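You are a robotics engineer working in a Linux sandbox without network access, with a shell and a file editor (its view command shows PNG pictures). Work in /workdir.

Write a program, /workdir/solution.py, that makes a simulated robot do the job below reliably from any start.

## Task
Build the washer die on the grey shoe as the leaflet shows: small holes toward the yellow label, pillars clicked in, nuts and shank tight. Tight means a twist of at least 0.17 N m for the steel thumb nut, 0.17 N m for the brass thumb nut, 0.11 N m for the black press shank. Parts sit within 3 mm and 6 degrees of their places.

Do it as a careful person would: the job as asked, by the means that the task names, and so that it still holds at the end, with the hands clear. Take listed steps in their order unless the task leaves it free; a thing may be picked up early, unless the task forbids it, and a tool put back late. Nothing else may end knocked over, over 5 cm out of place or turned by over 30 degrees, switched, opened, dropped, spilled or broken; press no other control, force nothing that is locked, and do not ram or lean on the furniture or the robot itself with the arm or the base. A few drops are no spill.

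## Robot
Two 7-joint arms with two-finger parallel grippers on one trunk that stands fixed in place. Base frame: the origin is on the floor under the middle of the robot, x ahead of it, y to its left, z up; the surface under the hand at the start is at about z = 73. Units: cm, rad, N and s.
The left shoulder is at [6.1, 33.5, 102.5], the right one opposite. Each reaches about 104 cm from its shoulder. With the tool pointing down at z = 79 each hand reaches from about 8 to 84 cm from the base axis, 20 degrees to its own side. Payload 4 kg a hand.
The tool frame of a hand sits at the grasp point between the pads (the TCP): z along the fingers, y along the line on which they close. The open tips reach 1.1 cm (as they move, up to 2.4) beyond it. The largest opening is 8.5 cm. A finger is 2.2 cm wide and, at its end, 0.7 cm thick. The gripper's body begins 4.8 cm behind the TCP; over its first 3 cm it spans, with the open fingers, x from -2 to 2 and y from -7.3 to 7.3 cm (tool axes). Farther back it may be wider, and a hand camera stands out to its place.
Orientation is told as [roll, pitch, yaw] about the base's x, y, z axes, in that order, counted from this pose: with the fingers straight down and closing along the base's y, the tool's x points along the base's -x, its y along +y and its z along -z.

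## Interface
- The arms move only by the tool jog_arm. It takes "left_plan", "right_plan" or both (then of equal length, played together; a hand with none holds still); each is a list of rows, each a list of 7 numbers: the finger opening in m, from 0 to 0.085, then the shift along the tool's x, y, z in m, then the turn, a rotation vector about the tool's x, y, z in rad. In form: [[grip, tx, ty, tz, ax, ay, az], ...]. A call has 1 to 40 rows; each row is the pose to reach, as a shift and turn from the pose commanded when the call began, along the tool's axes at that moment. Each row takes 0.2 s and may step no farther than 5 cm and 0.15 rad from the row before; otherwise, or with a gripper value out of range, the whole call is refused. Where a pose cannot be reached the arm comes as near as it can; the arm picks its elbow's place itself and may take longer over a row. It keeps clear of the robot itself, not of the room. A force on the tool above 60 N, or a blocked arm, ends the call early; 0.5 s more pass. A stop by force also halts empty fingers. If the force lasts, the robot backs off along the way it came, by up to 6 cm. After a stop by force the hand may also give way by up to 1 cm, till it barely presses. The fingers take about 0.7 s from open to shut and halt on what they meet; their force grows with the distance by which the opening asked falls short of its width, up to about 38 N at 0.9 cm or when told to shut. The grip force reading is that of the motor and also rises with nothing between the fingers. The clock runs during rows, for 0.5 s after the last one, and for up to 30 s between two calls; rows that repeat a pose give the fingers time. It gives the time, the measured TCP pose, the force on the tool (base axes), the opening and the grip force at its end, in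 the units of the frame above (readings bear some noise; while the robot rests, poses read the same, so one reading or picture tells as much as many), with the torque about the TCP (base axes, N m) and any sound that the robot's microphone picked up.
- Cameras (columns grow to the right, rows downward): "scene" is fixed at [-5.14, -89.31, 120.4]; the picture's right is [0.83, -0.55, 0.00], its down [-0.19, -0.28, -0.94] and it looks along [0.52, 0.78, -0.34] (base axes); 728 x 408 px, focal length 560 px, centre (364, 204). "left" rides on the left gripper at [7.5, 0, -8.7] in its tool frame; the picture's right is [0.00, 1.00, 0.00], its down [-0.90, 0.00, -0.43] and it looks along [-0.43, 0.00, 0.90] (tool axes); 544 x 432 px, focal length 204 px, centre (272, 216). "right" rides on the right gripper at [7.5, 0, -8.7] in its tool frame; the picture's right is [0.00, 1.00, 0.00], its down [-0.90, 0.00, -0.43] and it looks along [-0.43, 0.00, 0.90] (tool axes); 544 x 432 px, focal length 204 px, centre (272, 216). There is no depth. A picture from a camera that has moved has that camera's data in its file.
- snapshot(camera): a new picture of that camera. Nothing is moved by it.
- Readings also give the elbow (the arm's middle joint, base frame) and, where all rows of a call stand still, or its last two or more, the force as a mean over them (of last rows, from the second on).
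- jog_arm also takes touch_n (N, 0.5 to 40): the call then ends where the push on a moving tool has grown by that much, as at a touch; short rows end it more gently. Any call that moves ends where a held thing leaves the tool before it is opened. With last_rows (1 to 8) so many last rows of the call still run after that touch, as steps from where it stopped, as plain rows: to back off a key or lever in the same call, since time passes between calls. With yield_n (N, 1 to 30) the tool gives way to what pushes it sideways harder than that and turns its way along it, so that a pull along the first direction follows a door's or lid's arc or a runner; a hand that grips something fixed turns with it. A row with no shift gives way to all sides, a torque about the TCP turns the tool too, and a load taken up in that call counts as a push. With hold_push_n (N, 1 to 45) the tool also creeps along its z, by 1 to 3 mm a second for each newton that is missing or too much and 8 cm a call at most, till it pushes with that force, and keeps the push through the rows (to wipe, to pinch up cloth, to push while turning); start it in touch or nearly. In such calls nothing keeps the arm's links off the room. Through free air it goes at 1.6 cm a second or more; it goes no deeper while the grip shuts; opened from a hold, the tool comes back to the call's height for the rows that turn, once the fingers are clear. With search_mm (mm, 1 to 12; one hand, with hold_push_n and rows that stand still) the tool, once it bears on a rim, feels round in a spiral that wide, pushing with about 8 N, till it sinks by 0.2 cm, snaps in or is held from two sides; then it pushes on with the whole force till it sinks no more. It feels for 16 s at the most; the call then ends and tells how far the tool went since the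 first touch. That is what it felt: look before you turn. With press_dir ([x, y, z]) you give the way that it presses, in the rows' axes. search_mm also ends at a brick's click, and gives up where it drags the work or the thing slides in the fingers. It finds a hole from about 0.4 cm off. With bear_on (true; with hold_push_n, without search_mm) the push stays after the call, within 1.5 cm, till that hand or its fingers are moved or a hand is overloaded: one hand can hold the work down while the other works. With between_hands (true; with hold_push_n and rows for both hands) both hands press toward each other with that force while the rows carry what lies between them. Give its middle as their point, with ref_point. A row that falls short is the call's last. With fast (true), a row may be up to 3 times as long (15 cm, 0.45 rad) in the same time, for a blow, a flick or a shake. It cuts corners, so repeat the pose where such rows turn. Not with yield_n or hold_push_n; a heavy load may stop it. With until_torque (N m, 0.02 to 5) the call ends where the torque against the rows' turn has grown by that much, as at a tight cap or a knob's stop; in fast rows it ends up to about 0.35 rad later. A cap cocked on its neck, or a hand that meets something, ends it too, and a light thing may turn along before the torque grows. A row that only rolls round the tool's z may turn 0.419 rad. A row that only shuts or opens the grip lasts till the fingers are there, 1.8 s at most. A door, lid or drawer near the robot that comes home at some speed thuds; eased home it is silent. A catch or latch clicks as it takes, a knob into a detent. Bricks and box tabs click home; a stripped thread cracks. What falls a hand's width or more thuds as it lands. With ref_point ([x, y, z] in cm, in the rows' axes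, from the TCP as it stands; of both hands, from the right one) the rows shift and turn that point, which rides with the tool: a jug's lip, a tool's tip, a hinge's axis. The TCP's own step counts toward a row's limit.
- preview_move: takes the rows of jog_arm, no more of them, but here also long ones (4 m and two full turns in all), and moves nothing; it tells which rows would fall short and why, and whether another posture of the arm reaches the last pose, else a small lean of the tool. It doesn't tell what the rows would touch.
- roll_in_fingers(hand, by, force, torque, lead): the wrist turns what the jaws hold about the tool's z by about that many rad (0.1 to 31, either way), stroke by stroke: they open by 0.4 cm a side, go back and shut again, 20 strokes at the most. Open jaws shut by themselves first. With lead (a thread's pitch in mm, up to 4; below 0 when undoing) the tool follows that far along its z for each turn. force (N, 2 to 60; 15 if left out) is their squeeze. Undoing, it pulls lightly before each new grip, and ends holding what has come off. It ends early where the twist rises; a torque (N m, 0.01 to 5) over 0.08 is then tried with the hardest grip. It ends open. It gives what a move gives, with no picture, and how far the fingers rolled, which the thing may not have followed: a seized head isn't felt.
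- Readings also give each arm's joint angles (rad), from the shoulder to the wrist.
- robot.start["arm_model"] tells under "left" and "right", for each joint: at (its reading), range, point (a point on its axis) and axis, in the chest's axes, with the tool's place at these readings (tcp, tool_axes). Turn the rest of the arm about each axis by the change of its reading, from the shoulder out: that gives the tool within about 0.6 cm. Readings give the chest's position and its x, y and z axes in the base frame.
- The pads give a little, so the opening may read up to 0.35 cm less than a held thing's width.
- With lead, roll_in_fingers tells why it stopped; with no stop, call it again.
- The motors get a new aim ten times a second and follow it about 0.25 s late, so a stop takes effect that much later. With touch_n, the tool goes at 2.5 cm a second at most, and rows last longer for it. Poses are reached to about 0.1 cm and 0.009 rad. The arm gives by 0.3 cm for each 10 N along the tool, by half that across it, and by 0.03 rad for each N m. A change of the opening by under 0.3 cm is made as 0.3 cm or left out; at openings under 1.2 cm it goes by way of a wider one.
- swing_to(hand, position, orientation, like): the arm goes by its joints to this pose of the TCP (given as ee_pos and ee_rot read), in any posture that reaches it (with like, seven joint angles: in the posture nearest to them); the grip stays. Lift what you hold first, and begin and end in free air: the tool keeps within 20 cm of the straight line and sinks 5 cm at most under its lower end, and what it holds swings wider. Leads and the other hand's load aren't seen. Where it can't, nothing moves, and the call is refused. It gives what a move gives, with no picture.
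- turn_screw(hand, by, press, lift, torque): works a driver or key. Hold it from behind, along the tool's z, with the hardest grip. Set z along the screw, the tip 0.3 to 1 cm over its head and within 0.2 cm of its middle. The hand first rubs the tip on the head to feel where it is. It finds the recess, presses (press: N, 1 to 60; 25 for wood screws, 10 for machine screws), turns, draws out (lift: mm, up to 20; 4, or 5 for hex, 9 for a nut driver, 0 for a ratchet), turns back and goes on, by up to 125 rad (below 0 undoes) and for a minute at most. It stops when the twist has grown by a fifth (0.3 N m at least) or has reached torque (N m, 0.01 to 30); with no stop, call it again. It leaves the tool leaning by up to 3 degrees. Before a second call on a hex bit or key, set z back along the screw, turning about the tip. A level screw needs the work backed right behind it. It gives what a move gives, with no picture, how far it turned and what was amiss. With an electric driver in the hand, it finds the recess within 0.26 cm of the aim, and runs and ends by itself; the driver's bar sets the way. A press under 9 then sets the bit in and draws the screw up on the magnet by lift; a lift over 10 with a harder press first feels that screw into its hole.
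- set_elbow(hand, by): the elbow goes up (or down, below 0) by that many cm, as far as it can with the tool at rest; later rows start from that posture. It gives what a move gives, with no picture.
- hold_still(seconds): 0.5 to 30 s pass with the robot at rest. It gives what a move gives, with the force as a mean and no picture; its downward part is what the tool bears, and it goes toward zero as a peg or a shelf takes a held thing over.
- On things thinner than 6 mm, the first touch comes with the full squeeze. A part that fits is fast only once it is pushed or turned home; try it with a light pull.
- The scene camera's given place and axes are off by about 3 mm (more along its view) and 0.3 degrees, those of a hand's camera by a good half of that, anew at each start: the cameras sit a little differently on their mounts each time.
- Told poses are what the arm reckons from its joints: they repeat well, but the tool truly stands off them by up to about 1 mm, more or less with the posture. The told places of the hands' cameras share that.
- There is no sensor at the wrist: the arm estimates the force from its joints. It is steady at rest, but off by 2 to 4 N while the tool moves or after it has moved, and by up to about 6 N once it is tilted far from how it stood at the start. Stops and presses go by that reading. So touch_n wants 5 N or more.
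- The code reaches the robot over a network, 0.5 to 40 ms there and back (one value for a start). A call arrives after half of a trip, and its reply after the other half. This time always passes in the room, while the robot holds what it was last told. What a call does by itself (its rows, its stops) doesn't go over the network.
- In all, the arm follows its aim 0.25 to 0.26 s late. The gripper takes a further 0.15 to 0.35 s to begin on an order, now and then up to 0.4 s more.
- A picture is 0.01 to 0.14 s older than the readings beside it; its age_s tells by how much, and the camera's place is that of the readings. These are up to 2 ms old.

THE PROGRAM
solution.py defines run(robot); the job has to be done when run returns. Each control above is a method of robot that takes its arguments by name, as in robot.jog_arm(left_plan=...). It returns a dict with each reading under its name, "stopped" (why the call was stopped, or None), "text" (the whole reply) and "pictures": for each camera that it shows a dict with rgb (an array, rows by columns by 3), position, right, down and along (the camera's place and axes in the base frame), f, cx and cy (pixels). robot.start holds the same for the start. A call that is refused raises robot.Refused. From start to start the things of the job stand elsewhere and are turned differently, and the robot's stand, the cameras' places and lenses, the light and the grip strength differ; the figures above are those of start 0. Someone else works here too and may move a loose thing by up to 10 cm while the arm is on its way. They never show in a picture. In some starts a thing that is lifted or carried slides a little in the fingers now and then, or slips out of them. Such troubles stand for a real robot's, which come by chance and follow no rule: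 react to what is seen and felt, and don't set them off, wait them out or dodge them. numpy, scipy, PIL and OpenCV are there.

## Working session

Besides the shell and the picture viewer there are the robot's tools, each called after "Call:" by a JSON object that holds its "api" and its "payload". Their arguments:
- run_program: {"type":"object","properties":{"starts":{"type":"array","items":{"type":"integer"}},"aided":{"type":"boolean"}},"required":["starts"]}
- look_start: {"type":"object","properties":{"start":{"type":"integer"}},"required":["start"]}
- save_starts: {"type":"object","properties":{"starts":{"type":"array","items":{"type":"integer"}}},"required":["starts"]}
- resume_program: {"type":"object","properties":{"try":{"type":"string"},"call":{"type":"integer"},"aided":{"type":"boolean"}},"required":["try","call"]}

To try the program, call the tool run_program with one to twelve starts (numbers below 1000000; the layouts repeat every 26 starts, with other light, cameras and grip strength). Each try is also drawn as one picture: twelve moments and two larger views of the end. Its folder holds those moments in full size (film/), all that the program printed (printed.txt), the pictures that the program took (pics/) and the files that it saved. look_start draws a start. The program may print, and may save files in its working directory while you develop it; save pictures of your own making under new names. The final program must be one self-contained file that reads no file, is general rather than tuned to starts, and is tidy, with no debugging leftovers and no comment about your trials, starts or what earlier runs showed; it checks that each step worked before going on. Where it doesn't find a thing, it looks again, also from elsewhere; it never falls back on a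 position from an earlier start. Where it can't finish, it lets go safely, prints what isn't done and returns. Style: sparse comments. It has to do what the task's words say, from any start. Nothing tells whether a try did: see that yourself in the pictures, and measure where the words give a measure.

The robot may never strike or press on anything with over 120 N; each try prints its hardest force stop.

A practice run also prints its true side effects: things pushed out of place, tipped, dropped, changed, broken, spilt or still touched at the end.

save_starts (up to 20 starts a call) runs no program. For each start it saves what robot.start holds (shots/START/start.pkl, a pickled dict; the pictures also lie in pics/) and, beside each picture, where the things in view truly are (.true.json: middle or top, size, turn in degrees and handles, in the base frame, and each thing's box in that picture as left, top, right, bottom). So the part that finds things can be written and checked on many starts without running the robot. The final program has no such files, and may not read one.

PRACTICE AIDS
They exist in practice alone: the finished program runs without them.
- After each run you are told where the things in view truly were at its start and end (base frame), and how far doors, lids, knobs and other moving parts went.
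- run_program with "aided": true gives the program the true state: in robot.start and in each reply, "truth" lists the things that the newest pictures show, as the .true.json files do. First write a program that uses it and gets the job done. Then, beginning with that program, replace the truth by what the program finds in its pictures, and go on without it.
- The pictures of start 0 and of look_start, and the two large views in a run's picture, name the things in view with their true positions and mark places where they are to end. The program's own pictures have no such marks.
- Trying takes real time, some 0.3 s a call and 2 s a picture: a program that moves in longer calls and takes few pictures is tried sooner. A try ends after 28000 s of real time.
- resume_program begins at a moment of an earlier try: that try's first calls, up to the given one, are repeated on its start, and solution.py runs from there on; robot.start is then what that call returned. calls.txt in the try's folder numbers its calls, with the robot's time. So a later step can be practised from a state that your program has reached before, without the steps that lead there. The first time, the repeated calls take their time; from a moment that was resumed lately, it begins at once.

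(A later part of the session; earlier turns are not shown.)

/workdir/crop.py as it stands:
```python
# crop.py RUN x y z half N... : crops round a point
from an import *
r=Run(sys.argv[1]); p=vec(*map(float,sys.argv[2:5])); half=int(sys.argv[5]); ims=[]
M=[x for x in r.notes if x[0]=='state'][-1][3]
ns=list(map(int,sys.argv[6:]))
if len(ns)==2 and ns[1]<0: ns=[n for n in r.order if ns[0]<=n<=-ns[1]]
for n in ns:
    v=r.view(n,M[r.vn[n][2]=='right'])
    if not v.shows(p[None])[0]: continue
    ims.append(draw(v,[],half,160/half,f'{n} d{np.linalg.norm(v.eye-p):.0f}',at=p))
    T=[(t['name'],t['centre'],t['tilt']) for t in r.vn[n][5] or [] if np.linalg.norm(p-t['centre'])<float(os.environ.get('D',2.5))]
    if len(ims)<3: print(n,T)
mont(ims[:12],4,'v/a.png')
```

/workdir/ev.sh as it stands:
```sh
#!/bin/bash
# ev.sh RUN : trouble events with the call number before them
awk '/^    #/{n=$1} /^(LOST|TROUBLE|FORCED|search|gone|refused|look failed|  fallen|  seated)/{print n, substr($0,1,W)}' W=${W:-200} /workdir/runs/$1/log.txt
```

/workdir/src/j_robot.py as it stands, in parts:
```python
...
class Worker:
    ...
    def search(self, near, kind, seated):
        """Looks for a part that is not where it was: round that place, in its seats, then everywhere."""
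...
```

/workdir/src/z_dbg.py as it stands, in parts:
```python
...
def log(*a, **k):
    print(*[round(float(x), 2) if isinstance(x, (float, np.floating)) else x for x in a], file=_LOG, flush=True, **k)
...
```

View /workdir/v/a.png

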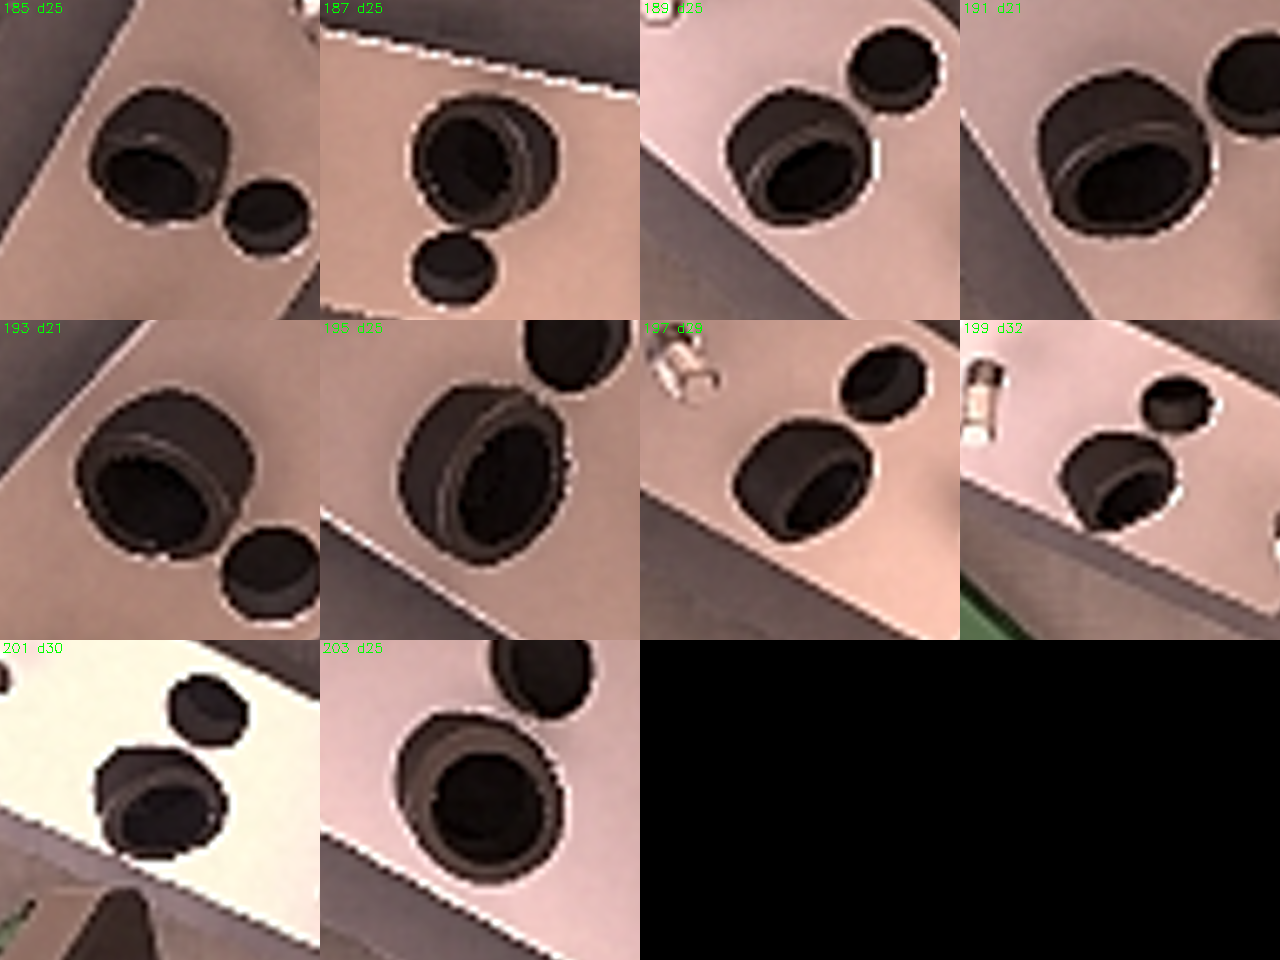

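```bash
cd /workdir && cat > b4.py <<'E'
import glob,re,sys,numpy as np
for f in sorted(glob.glob('runs/01[04]_start*/log.txt')+glob.glob('runs/009_start*/log.txt')):
    cur=None; out=[]
    for l in open(f):
        if l.startswith('MOVE'):
            cur=None
            if sys.argv[1] in l.split('[')[0] and ' seat ' in l: cur=dict(name=l[6:11],arm=re.search('(left|right) seat',l)[1][0],feel=[],held='',base=''); out.append(cur)
        elif cur is not None:
            if l.startswith('  held') and not cur['held']: cur['held']=re.search(r'\[(.*?)\]',l)[1].split()[:2]
            if l.startswith('  base') and not cur['base']: cur['base']=re.search(r'\[(.*?)\]',l)[1].split()[:2]
            if l.startswith('  feel'):
                m=re.search(r'feel (\d+).*left (\S+) xy \[(.*?)\]',l); cur['feel'].append((int(m[1]),float(m[2]),[float(x) for x in m[3].split()]))
    for c in out:
        if not c['feel']: continue
        F=c['feel']; k=next((i for i,x in enumerate(F) if x[1]<float(sys.argv[2])),len(F)-1)
        print(f[5:8],f.split('start')[1][:-8].rjust(2),c['name'],c['arm'],'held',*c['held'],'base',*c['base'],'| hops',max(x[0] for x in F),'n',len(F),'in at',F[k][2],'end',F[-1][1:])
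E
python3 b4.py ring 1.05
```

```text
010  0 large r held -0.04 0.01 base 0.05 -0.02 | hops 0 n 2 in at [0.03, 0.04] end (0.73, [0.03, 0.04])
010  0 small r held 0.04 0.04 base 0.02 -0.01 | hops 3 n 5 in at [0.03, 0.05] end (0.82, [0.03, 0.05])
010  0 die s r held -0.16 0. base -0.06 -0.03 | hops 0 n 3 in at [0.0, 0.03] end (-0.02, [0.0, 0.03])
010  0 die s r held 0.01 0.04 base -0.04 0.01 | hops 0 n 3 in at [0.03, -0.02] end (-0.01, [0.03, -0.02])
010 10 large r held 0.02 -0.03 base 0.05 -0.05 | hops 0 n 2 in at [-0.01, -0.01] end (0.7, [-0.01, -0.01])
010 10 small l held 0.05 -0.01 base 0.04 -0.05 | hops 1 n 4 in at [-0.04, 0.01] end (0.69, [-0.02, 0.02])
010 10 die s l held -0.05 -0.06 base -0.02 0. | hops 0 n 3 in at [-0.02, -0.04] end (0.0, [-0.02, -0.04])
010 10 die s l held -0.14 0.03 base -0.03 -0.03 | hops 0 n 3 in at [-0.01, 0.09] end (-0.03, [-0.01, 0.09])
010  2 large l held -0.05 0.02 base 0.05 0.08 | hops 0 n 2 in at [0.02, -0.03] end (0.7, [0.02, -0.03])
010  2 small r held 0.06 0.02 base 0.06 -0.07 | hops 8 n 10 in at [0.08, 0.07] end (0.92, [0.08, 0.07])
010  3 large r held 0.1 0. base -0. -0.05 | hops 0 n 2 in at [0.02, 0.0] end (0.68, [0.05, 0.02])
010  3 small r held -0.02 0.01 base 0.06 -0.04 | hops 30 n 64 in at [0.03, -0.17] end (1.0, [-0.41, 0.07])
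010  3 small r held -0.05 0.01 base 0.06 -0.04 | hops 0 n 2 in at [-0.02, -0.01] end (0.72, [-0.02, -0.01])
010  3 die s r held -0.13 0.03 base -0.11 0.01 | hops 0 n 4 in at [0.07, -0.01] end (0.03, [0.07, -0.01])
010  3 die s r held 0.12 0.1 base 0.03 0. | hops 0 n 4 in at [0.06, 0.07] end (-0.0, [0.06, 0.07])
010  5 large l held 0.04 -0.03 base -0. 0.05 | hops 30 n 35 in at [-0.07, 0.03] end (0.76, [-0.07, 0.03])
010  5 small r held -0.1 -0.04 base 0.06 0.07 | hops 1 n 4 in at [-0.04, 0.02] end (0.68, [-0.01, 0.05])
010  5 die s l held 0.05 -0.03 base -0.07 0.01 | hops 0 n 3 in at [0.02, -0.07] end (0.02, [0.02, -0.07])
010  5 die s l held -0.11 0.02 base -0.03 0. | hops 0 n 3 in at [0.02, -0.01] end (0.01, [0.02, -0.01])
010  7 large l held -0.04 0.01 base -0.01 -0.06 | hops 0 n 2 in at [0.0, 0.03] end (0.81, [0.0, 0.03])
010  7 small l held -0.11 -0.02 base 0.08 0.02 | hops 1 n 4 in at [-0.05, -0.0] end (0.69, [-0.01, 0.02])
010  7 die s l held -0.15 -0.03 base -0.02 -0.01 | hops 0 n 4 in at [0.07, 0.02] end (0.01, [0.07, 0.02])
010  7 die s r held 0.03 -0.01 base -0.02 -0.03 | hops 0 n 3 in at [-0.01, -0.02] end (-0.0, [-0.01, -0.02])
010  9 large r held 0.01 -0.06 base 0.13 0.12 | hops 4 n 6 in at [-0.04, -0.0] end (0.88, [-0.04, -0.0])
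010  9 small r held -0.12 -0.01 base 0.04 0.06 | hops 0 n 2 in at [-0.01, 0.04] end (0.78, [-0.01, 0.04])
010  9 die s r held 0.03 -0.08 base 0.07 0.07 | hops 0 n 3 in at [-0.0, -0.03] end (-0.02, [-0.0, -0.03])
010  9 die s l held 0.12 -0.02 base -0.12 -0.03 | hops 0 n 4 in at [0.1, -0.14] end (0.01, [0.1, -0.14])
014  1 large r held 0.02 -0.03 base -0.01 0.07 | hops 0 n 2 in at [-0.01, 0.0] end (0.75, [-0.01, 0.0])
014  1 small l held -0.07 0.04 base -0.03 0.04 | hops 0 n 2 in at [-0.01, 0.02] end (0.77, [-0.01, 0.02])
014  1 die s l held 0.11 0.02 base -0. 0.02 | hops 0 n 4 in at [-0.04, -0.05] end (0.02, [-0.04, -0.05])
014  1 die s l held -0.09 -0.01 base -0.04 -0.03 | hops 0 n 3 in at [0.06, 0.01] end (-0.03, [0.06, 0.01])
014 10 large r held 0.06 -0.03 base 0.04 -0.03 | hops 3 n 5 in at [-0.18, -0.0] end (0.63, [-0.18, -0.0])
014 10 small l held 0.03 -0.03 base 0.02 0.03 | hops 1 n 4 in at [0.0, 0.03] end (0.68, [-0.01, 0.01])
014 10 die s l held -0.11 -0.03 base -0.06 0.06 | hops 0 n 3 in at [-0.01, -0.1] end (-0.04, [-0.01, -0.1])
014 10 die s l held -0.12 0.03 base -0.04 0.01 | hops 0 n 4 in at [-0.01, 0.08] end (-0.02, [-0.01, 0.08])
014 11 large r held 0.08 0.01 base -0.07 -0. | hops 1 n 4 in at [0.01, -0.01] end (0.66, [-0.01, 0.02])
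014 11 small r held 0.06 0.04 base -0.04 0.03 | hops 3 n 5 in at [-0.16, -0.17] end (0.69, [-0.16, -0.17])
014 11 die s l held 0.07 0.01 base -0.03 0.01 | hops 0 n 3 in at [0.03, -0.05] end (0.03, [0.03, -0.05])
014 11 die s r held 0. 0.07 base 0.01 0.01 | hops 0 n 3 in at [0.02, -0.01] end (0.01, [0.02, -0.01])
014 12 large r held 0.04 -0. base 0.04 0. | hops 3 n 5 in at [-0.04, 0.06] end (0.69, [-0.04, 0.06])
014 12 small r held -0.02 0.02 base 0.04 0.03 | hops 3 n 5 in at [-0.15, -0.21] end (0.72, [-0.15, -0.21])
014 12 die s r held 0.1 0.04 base -0.05 -0.01 | hops 0 n 3 in at [0.04, -0.02] end (0.01, [0.04, -0.02])
014 12 die s r held 0.02 -0.01 base -0.02 -0.02 | hops 0 n 3 in at [0.03, 0.05] end (-0.02, [0.03, 0.05])
014  2 large l held 0.03 0.02 base 0.03 0.05 | hops 3 n 5 in at [-0.1, 0.16] end (0.75, [-0.1, 0.16])
014  3 large r held -0.05 0.02 base -0.01 0.02 | hops 1 n 4 in at [-0.05, -0.02] end (0.63, [-0.05, -0.0])
014  3 small r held -0.12 0.03 base 0.01 0. | hops 3 n 5 in at [-0.2, -0.21] end (0.84, [-0.2, -0.21])
014  3 die s r held -0.18 0.03 base -0.09 0.04 | hops 0 n 4 in at [0.06, -0.01] end (0.04, [0.06, -0.01])
014  3 die s r held 0.02 0.01 base 0.04 -0. | hops 0 n 3 in at [0.01, 0.04] end (0.02, [0.01, 0.04])
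014  4 large r held 0.04 0.02 base -0. 0.01 | hops 0 n 2 in at [0.01, -0.06] end (0.77, [0.01, -0.06])
014  4 small r held 0.03 0.05 base 0.03 0.02 | hops 0 n 2 in at [-0.0, 0.0] end (0.77, [-0.0, 0.0])
014  4 die s r held 0.01 -0.05 base 0.03 0.05 | hops 0 n 3 in at [0.01, -0.05] end (0.02, [0.01, -0.05])
014  4 die s r held -0.18 -0.02 base 0.02 0.06 | hops 0 n 3 in at [0.01, 0.13] end (0.03, [0.01, 0.13])
014  5 large l held 0.03 -0.03 base -0.02 0.07 | hops 0 n 2 in at [0.01, -0.02] end (0.78, [0.01, -0.02])
014  5 small r held 0.05 -0.02 base 0.05 0.08 | hops 3 n 5 in at [-0.16, -0.21] end (0.72, [-0.16, -0.21])
014  5 die s l held 0.07 -0. base -0.05 0. | hops 0 n 3 in at [0.04, -0.04] end (-0.01, [0.04, -0.04])
014  5 die s l held -0.11 0.01 base -0.11 -0. | hops 0 n 3 in at [0.02, 0.0] end (-0.02, [0.02, 0.0])
014  6 large l held 0.02 -0.07 base -0.06 0.03 | hops 1 n 4 in at [0.03, 0.01] end (0.67, [0.04, 0.0])
014  6 small r held 0. 0. base 0.04 0.04 | hops 3 n 5 in at [-0.11, -0.1] end (0.67, [-0.11, -0.1])
014  6 die s r held 0.1 0.03 base 0.04 -0.02 | hops 0 n 4 in at [0.04, -0.0] end (0.02, [0.04, -0.0])
014  6 die s r held -0.08 -0.02 base -0.04 0.02 | hops 0 n 3 in at [0.02, 0.04] end (0.0, [0.02, 0.04])
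014  7 large l held 0.02 -0. base 0.05 -0.02 | hops 3 n 5 in at [-0.13, 0.24] end (0.74, [-0.13, 0.24])
014  7 large l held -0.01 0.01 base 0.01 -0.05 | hops 3 n 5 in at [-0.04, -0.59] end (0.74, [-0.04, -0.59])
014  7 large l held -0.13 0.01 base 0.01 -0.06 | hops 0 n 2 in at [0.01, -0.07] end (0.74, [0.01, -0.07])
014  7 small l held -0.14 0.04 base -0.06 0.03 | hops 3 n 5 in at [-0.07, 0.12] end (0.75, [-0.07, 0.12])
014  7 die s r held 0.1 0.01 base -0.03 -0.08 | hops 0 n 4 in at [0.04, -0.01] end (-0.01, [0.04, -0.01])
014  7 die s r held 0.11 0.06 base 0.04 -0.07 | hops 0 n 5 in at [0.02, 0.11] end (0.03, [0.02, 0.11])
014  9 large r held -0.09 0. base 0.05 0.06 | hops 3 n 5 in at [-0.0, -0.13] end (0.83, [-0.0, -0.13])
014  9 small r held -0.04 0. base 0.04 0.01 | hops 0 n 3 in at [-0.03, 0.04] end (0.84, [0.03, 0.07])
014  9 die s l held -0.01 -0.08 base -0.07 -0.03 | hops 0 n 4 in at [-0.05, -0.03] end (-0.01, [-0.05, -0.03])
014  9 die s r held 0.13 0. base 0.04 0.08 | hops 0 n 3 in at [0.03, 0.07] end (0.19, [0.03, 0.07])
```

```bash
cd /workdir && python3 crop.py 014_start0 58.1 -0.9 76.4 24 182 -194; for s in 3 7; do echo == $s; W=170 ./ev.sh 014_start$s; done
```

```text
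184 [('steel die plate', [57.2, -1.0, 75.8], 0), ('large die ring', [58.1, -0.8, 76.4], 90)]
186 [('steel die plate', [57.2, -1.0, 75.8], 0), ('large die ring', [58.1, -0.8, 76.4], 90)]
== 3
#323 FORCED DROP guide pillar
#326 LOST the guide pillar slipped out
#337   seated? [<guide pillar [ 57.16 -13.97  78.64] tilt 0 yaw -90.0 s -0.03>, <guide pillar [57.17  2.03 78.77] tilt 0 yaw -90.0 s 0.02>]
#337   fallen [<guide pillar [44.62 -6.29 73.62] tilt 90 yaw 126.4 s 0.46>, <guide pillar [44.6  -6.32 73.58] tilt 91 yaw -61.0 s 0.45>, <guide pillar [44.59 -6.22 73.64] tilt
#337 search 15 [<guide pillar [44.7  -6.18 73.8 ] tilt 90 yaw 127.8 s 0.34>] missing []
#356   fallen [<guide pillar [44.01 -6.64 73.84] tilt 92 yaw -60.1 s 0.39>, <guide pillar [44.86 -6.12 75.24] tilt 107 yaw -60.2 s 0.29>, <guide pillar [44.96 -6.29 74.68] til
#356 search 24 [] missing ['guide pillar']
#452   fallen [<guide pillar [44.03 -6.66 73.82] tilt 91 yaw -60.4 s 0.35>, <guide pillar [ 66.04 -36.23  76.07] tilt 110 yaw -72.0 s 0.30>, <guide pillar [ 66.17 -36.5   76.1
#452 search 200 [<guide pillar [44.03 -6.66 73.82] tilt 91 yaw -60.4 s 0.35>] missing []
#559 TROUBLE the guide pillar did not go in
#607 TROUBLE the guide pillar did not go in
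#609 LOST the guide pillar slipped out
#617   fallen [<guide pillar [40.02  1.93 73.95] tilt 86 yaw 157.6 s 0.28>, <guide pillar [39.97  1.94 74.03] tilt 83 yaw 151.4 s 0.26>, <guide pillar [39.96  1.71 74.18] tilt
#617 search 15 [] missing ['guide pillar']
#627 search 24 [<guide pillar [44.12  0.59 78.  ] tilt 0 yaw -0.0 s 0.60>] missing []
#673 FORCED DROP die spring
#676 LOST the die spring slipped out
#687   seated? [<die spring [ 57.18 -13.96  77.1 ] tilt 0 yaw -90.0 s -0.00>, <die spring [57.17  2.03 77.08] tilt 0 yaw -90.0 s -0.00>]
#687 search 15 [<die spring [45.23 -2.4  74.22] tilt 90 yaw -22.5 s 0.88>] missing []
#764 FORCED DROP guide bush
#767 LOST the guide bush slipped out
#778   seated? [<guide bush [ 57.19 -14.    81.13] tilt 0 yaw -90.0 s 0.02>, <guide bush [57.13  2.04 81.2 ] tilt 0 yaw -90.0 s 0.20>]
#778   fallen [<guide bush [73.22 -4.82 75.42] tilt 158 yaw -179.9 s 0.03>, <guide bush [73.23 -4.86 75.14] tilt 178 yaw -180.0 s 0.02>, <guide bush [73.11 -5.03 75.5 ] tilt 2
#778 search 15 [] missing ['guide bush']
#788   fallen [<guide bush [75.92 -5.33 73.97] tilt 96 yaw -142.9 s 0.28>, <guide bush [75.92 -5.33 73.97] tilt 96 yaw -150.2 s 0.28>, <guide bush [75.75 -4.95 74.46] tilt 91 
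#788 search 24 [] missing ['guide bush']
#884   fallen [<guide bush [75.88 -4.95 74.22] tilt 86 yaw 13.4 s 0.27>, <guide bush [75.81 -5.19 73.94] tilt 96 yaw -143.0 s 0.24>, <guide bush [75.61 -4.86 74.66] tilt 96 ya
#884 search 200 [] missing ['guide bush']
#925   seated? [<guide bush [ 57.13 -13.98  81.16] tilt 0 yaw -90.0 s 0.05>]
#925   fallen [<guide bush [56.1  -1.16 79.89] tilt 98 yaw -2.4 s 0.01>, <guide bush [55.91 -1.14 79.47] tilt 110 yaw 0.1 s 0.01>, <guide bush [54.42  3.55 80.27] tilt 21 yaw 
#925 search 15 [] missing ['guide bush']
#935   fallen [<guide bush [75.96 -5.23 73.95] tilt 98 yaw -143.4 s 0.40>, <guide bush [75.96 -5.23 73.99] tilt 100 yaw -145.7 s 0.40>, <guide bush [75.94 -4.95 74.13] tilt 11
#935 search 24 [] missing ['guide bush']
#1031   fallen [<guide bush [75.89 -5.33 74.31] tilt 96 yaw -141.7 s 0.38>, <guide bush [75.9  -5.32 74.31] tilt 96 yaw -144.9 s 0.38>, <guide bush [75.9  -5.32 74.31] tilt 96 
#1031 search 200 [<guide bush [75.89 -5.33 74.31] tilt 96 yaw -141.7 s 0.38>] missing []
== 7
#198 LOST the large die ring stands proud
#210   seated? [<large die ring [63.08  9.07 75.95] tilt 0 yaw -90.0 s 0.05>]
#210   fallen [<large die ring [63.04  9.09 76.47] tilt 27 yaw -4.4 s 0.43>, <large die ring [63.05  9.04 76.39] tilt 30 yaw -0.2 s 0.39>, <large die ring [63.02  9.14 76.54] 
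#210 search 15 [] missing ['large die ring']
#220   fallen [<large die ring [63.05  9.14 76.48] tilt 24 yaw -4.2 s 0.45>, <large die ring [63.05  9.19 76.57] tilt 21 yaw -1.1 s 0.41>, <large die ring [63.05  9.19 76.58] 
#220 search 24 [<large die ring [63.05  9.14 76.48] tilt 24 yaw -4.2 s 0.45>] missing []
#275 LOST the large die ring stands proud
#287   seated? [<large die ring [63.08  9.04 75.89] tilt 0 yaw -90.0 s 0.07>]
#287   fallen [<large die ring [63.    8.97 76.31] tilt 31 yaw -0.6 s 0.44>, <large die ring [63.03  8.97 76.31] tilt 32 yaw -1.4 s 0.43>, <large die ring [63.    9.03 76.42] 
#287 search 15 [] missing ['large die ring']
#297   fallen [<large die ring [63.03  9.08 76.5 ] tilt 23 yaw -4.2 s 0.44>, <large die ring [63.    8.97 76.31] tilt 31 yaw -0.7 s 0.44>, <large die ring [63.03  9.11 76.55] 
#297 search 24 [<large die ring [63.03  9.08 76.5 ] tilt 23 yaw -4.2 s 0.44>] missing []
#329 LOST the large die ring slipped out
#340   seated? [<large die ring [63.08  9.05 75.79] tilt 0 yaw -90.0 s 0.14>]
#340 search 15 [<large die ring [53.99 16.15 73.6 ] tilt 0 yaw -0.0 s 0.79>] missing []
#380 LOST the small die ring was not between the fingers
#398   seated? [<small die ring [60.79  9.06 75.73] tilt 0 yaw -90.0 s 0.01>]
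#398 search 15 [<small die ring [75.92  4.05 73.6 ] tilt 0 yaw -0.0 s 0.77>] missing []
#609 LOST the die spring slipped out
#620   seated? [<die spring [62.22  1.05 77.11] tilt 0 yaw -90.0 s 0.00>, <die spring [62.21 17.06 77.15] tilt 0 yaw -90.0 s -0.00>]
#620 search 15 [<die spring [46.61 13.55 74.22] tilt 90 yaw -18.3 s 0.82>] missing []
#729 LOST the guide bush slipped out
#736 gone [<small punch [ 39.85 -22.84  75.43] tilt 0 yaw 0.0 s 0.38>]
#736   fallen [<guide bush [ 41.8  -19.73  74.32] tilt 97 yaw -39.5 s 0.49>, <guide bush [ 41.8  -19.73  74.3 ] tilt 97 yaw -38.6 s 0.49>, <guide bush [ 41.8  -19.73  74.31] t
#736 search 15 [<guide bush [ 41.73 -19.7   74.48] tilt 90 yaw -29.4 s 0.36>] missing ['small punch']
#798 FORCED DROP punch plate
#801 LOST the punch plate slipped out
#813   seated? [<punch plate [62.24  9.06 81.79] tilt 0 yaw -90.0 s 0.07>]
#813   fallen [<punch plate [48.52  9.1  76.71] tilt 31 yaw 72.5 s 0.51>, <punch plate [48.19  9.26 76.36] tilt 29 yaw 74.0 s 0.47>, <punch plate [48.28  9.2  76.43] tilt 31 y
#813 search 15 [<punch plate [48.52  9.1  76.71] tilt 31 yaw 72.5 s 0.51>] missing ['small punch']
#822 LOST the punch plate was not between the fingers
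#834   seated? [<punch plate [62.23  9.07 81.88] tilt 0 yaw -90.0 s 0.04>]
#834 search 15 [<punch plate [49.14  8.9  75.1 ] tilt 0 yaw -106.4 s 0.84>] missing ['small punch']
#899 LOST the large punch slipped out
#907   fallen [<large punch [71.19  4.69 74.12] tilt 90 yaw 120.6 s 0.37>, <large punch [71.19  4.69 74.11] tilt 90 yaw -168.8 s 0.37>, <large punch [71.19  4.69 74.11] tilt 9
#907 search 15 [<large punch [71.2   4.66 74.2 ] tilt 90 yaw -169.7 s 0.40>] missing ['small punch']
#942 LOST the large punch was not between the fingers
#957   seated? [<large punch [63.08  9.03 79.47] tilt 0 yaw -90.0 s 0.21>]
#957   fallen [<large punch [49.48  7.99 73.99] tilt 82 yaw 85.5 s 0.50>, <large punch [49.72  7.98 74.35] tilt 71 yaw 83.9 s 0.40>, <large punch [49.84  7.87 74.72] tilt 68 y
#957 search 15 [<large punch [49.57  8.   74.2 ] tilt 90 yaw 105.9 s 0.37>] missing ['small punch']
#993 FORCED DROP large punch
#996 LOST the large punch slipped out
#1009   seated? [<large punch [63.11  9.05 79.84] tilt 0 yaw -90.0 s 0.25>]
#1009   fallen [<large punch [76.96  3.21 73.92] tilt 85 yaw 149.4 s 0.49>, <large punch [76.9   3.25 73.89] tilt 93 yaw 5.8 s 0.41>, <large punch [76.75  2.24 74.42] tilt 107 
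#1009 search 15 [] missing ['large punch', 'small punch']
#1019   fallen [<large punch [77.6   3.58 74.18] tilt 66 yaw 155.6 s 0.35>, <large punch [77.39  3.84 74.51] tilt 92 yaw -11.5 s 0.26>, <large punch [84.22 -9.95 75.34] tilt 68
#1019 search 24 [] missing ['large punch', 'small punch']
#1114   fallen [<large punch [77.    3.22 73.74] tilt 89 yaw 164.5 s 0.47>, <large punch [ 39.72 -25.81  73.77] tilt 90 yaw -87.1 s 0.41>, <large punch [ 39.8  -25.9   73.73] t
#1114 search 200 [<large punch [77.    3.22 73.74] tilt 89 yaw 164.5 s 0.47>] missing ['small punch']
#1201   seated? [<small punch [60.84  9.03 79.47] tilt 0 yaw -90.0 s 0.28>]
#1201   fallen [<small punch [62.03 20.29 78.19] tilt 7 yaw -0.1 s 0.10>, <small punch [61.09 19.94 77.52] tilt 173 yaw 179.8 s 0.08>, <small punch [61.94 19.74 80.61] tilt 160
#1201 search 15 [] missing ['small punch']
#1211   fallen [<small punch [85.18 12.42 76.84] tilt 160 yaw -180.0 s 0.15>, <small punch [86.17 13.94 77.33] tilt 18 yaw -0.0 s 0.12>, <small punch [85.19 12.4  76.91] tilt 1
#1211 search 24 [] missing ['small punch']
#1306   fallen [<small punch [89.59 32.72 78.67] tilt 5 yaw -0.1 s 0.30>, <small punch [89.64 32.77 78.4 ] tilt 6 yaw 0.1 s 0.26>, <small punch [88.92 33.03 78.94] tilt 19 yaw 
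#1306 search 200 [] missing ['small punch']
```

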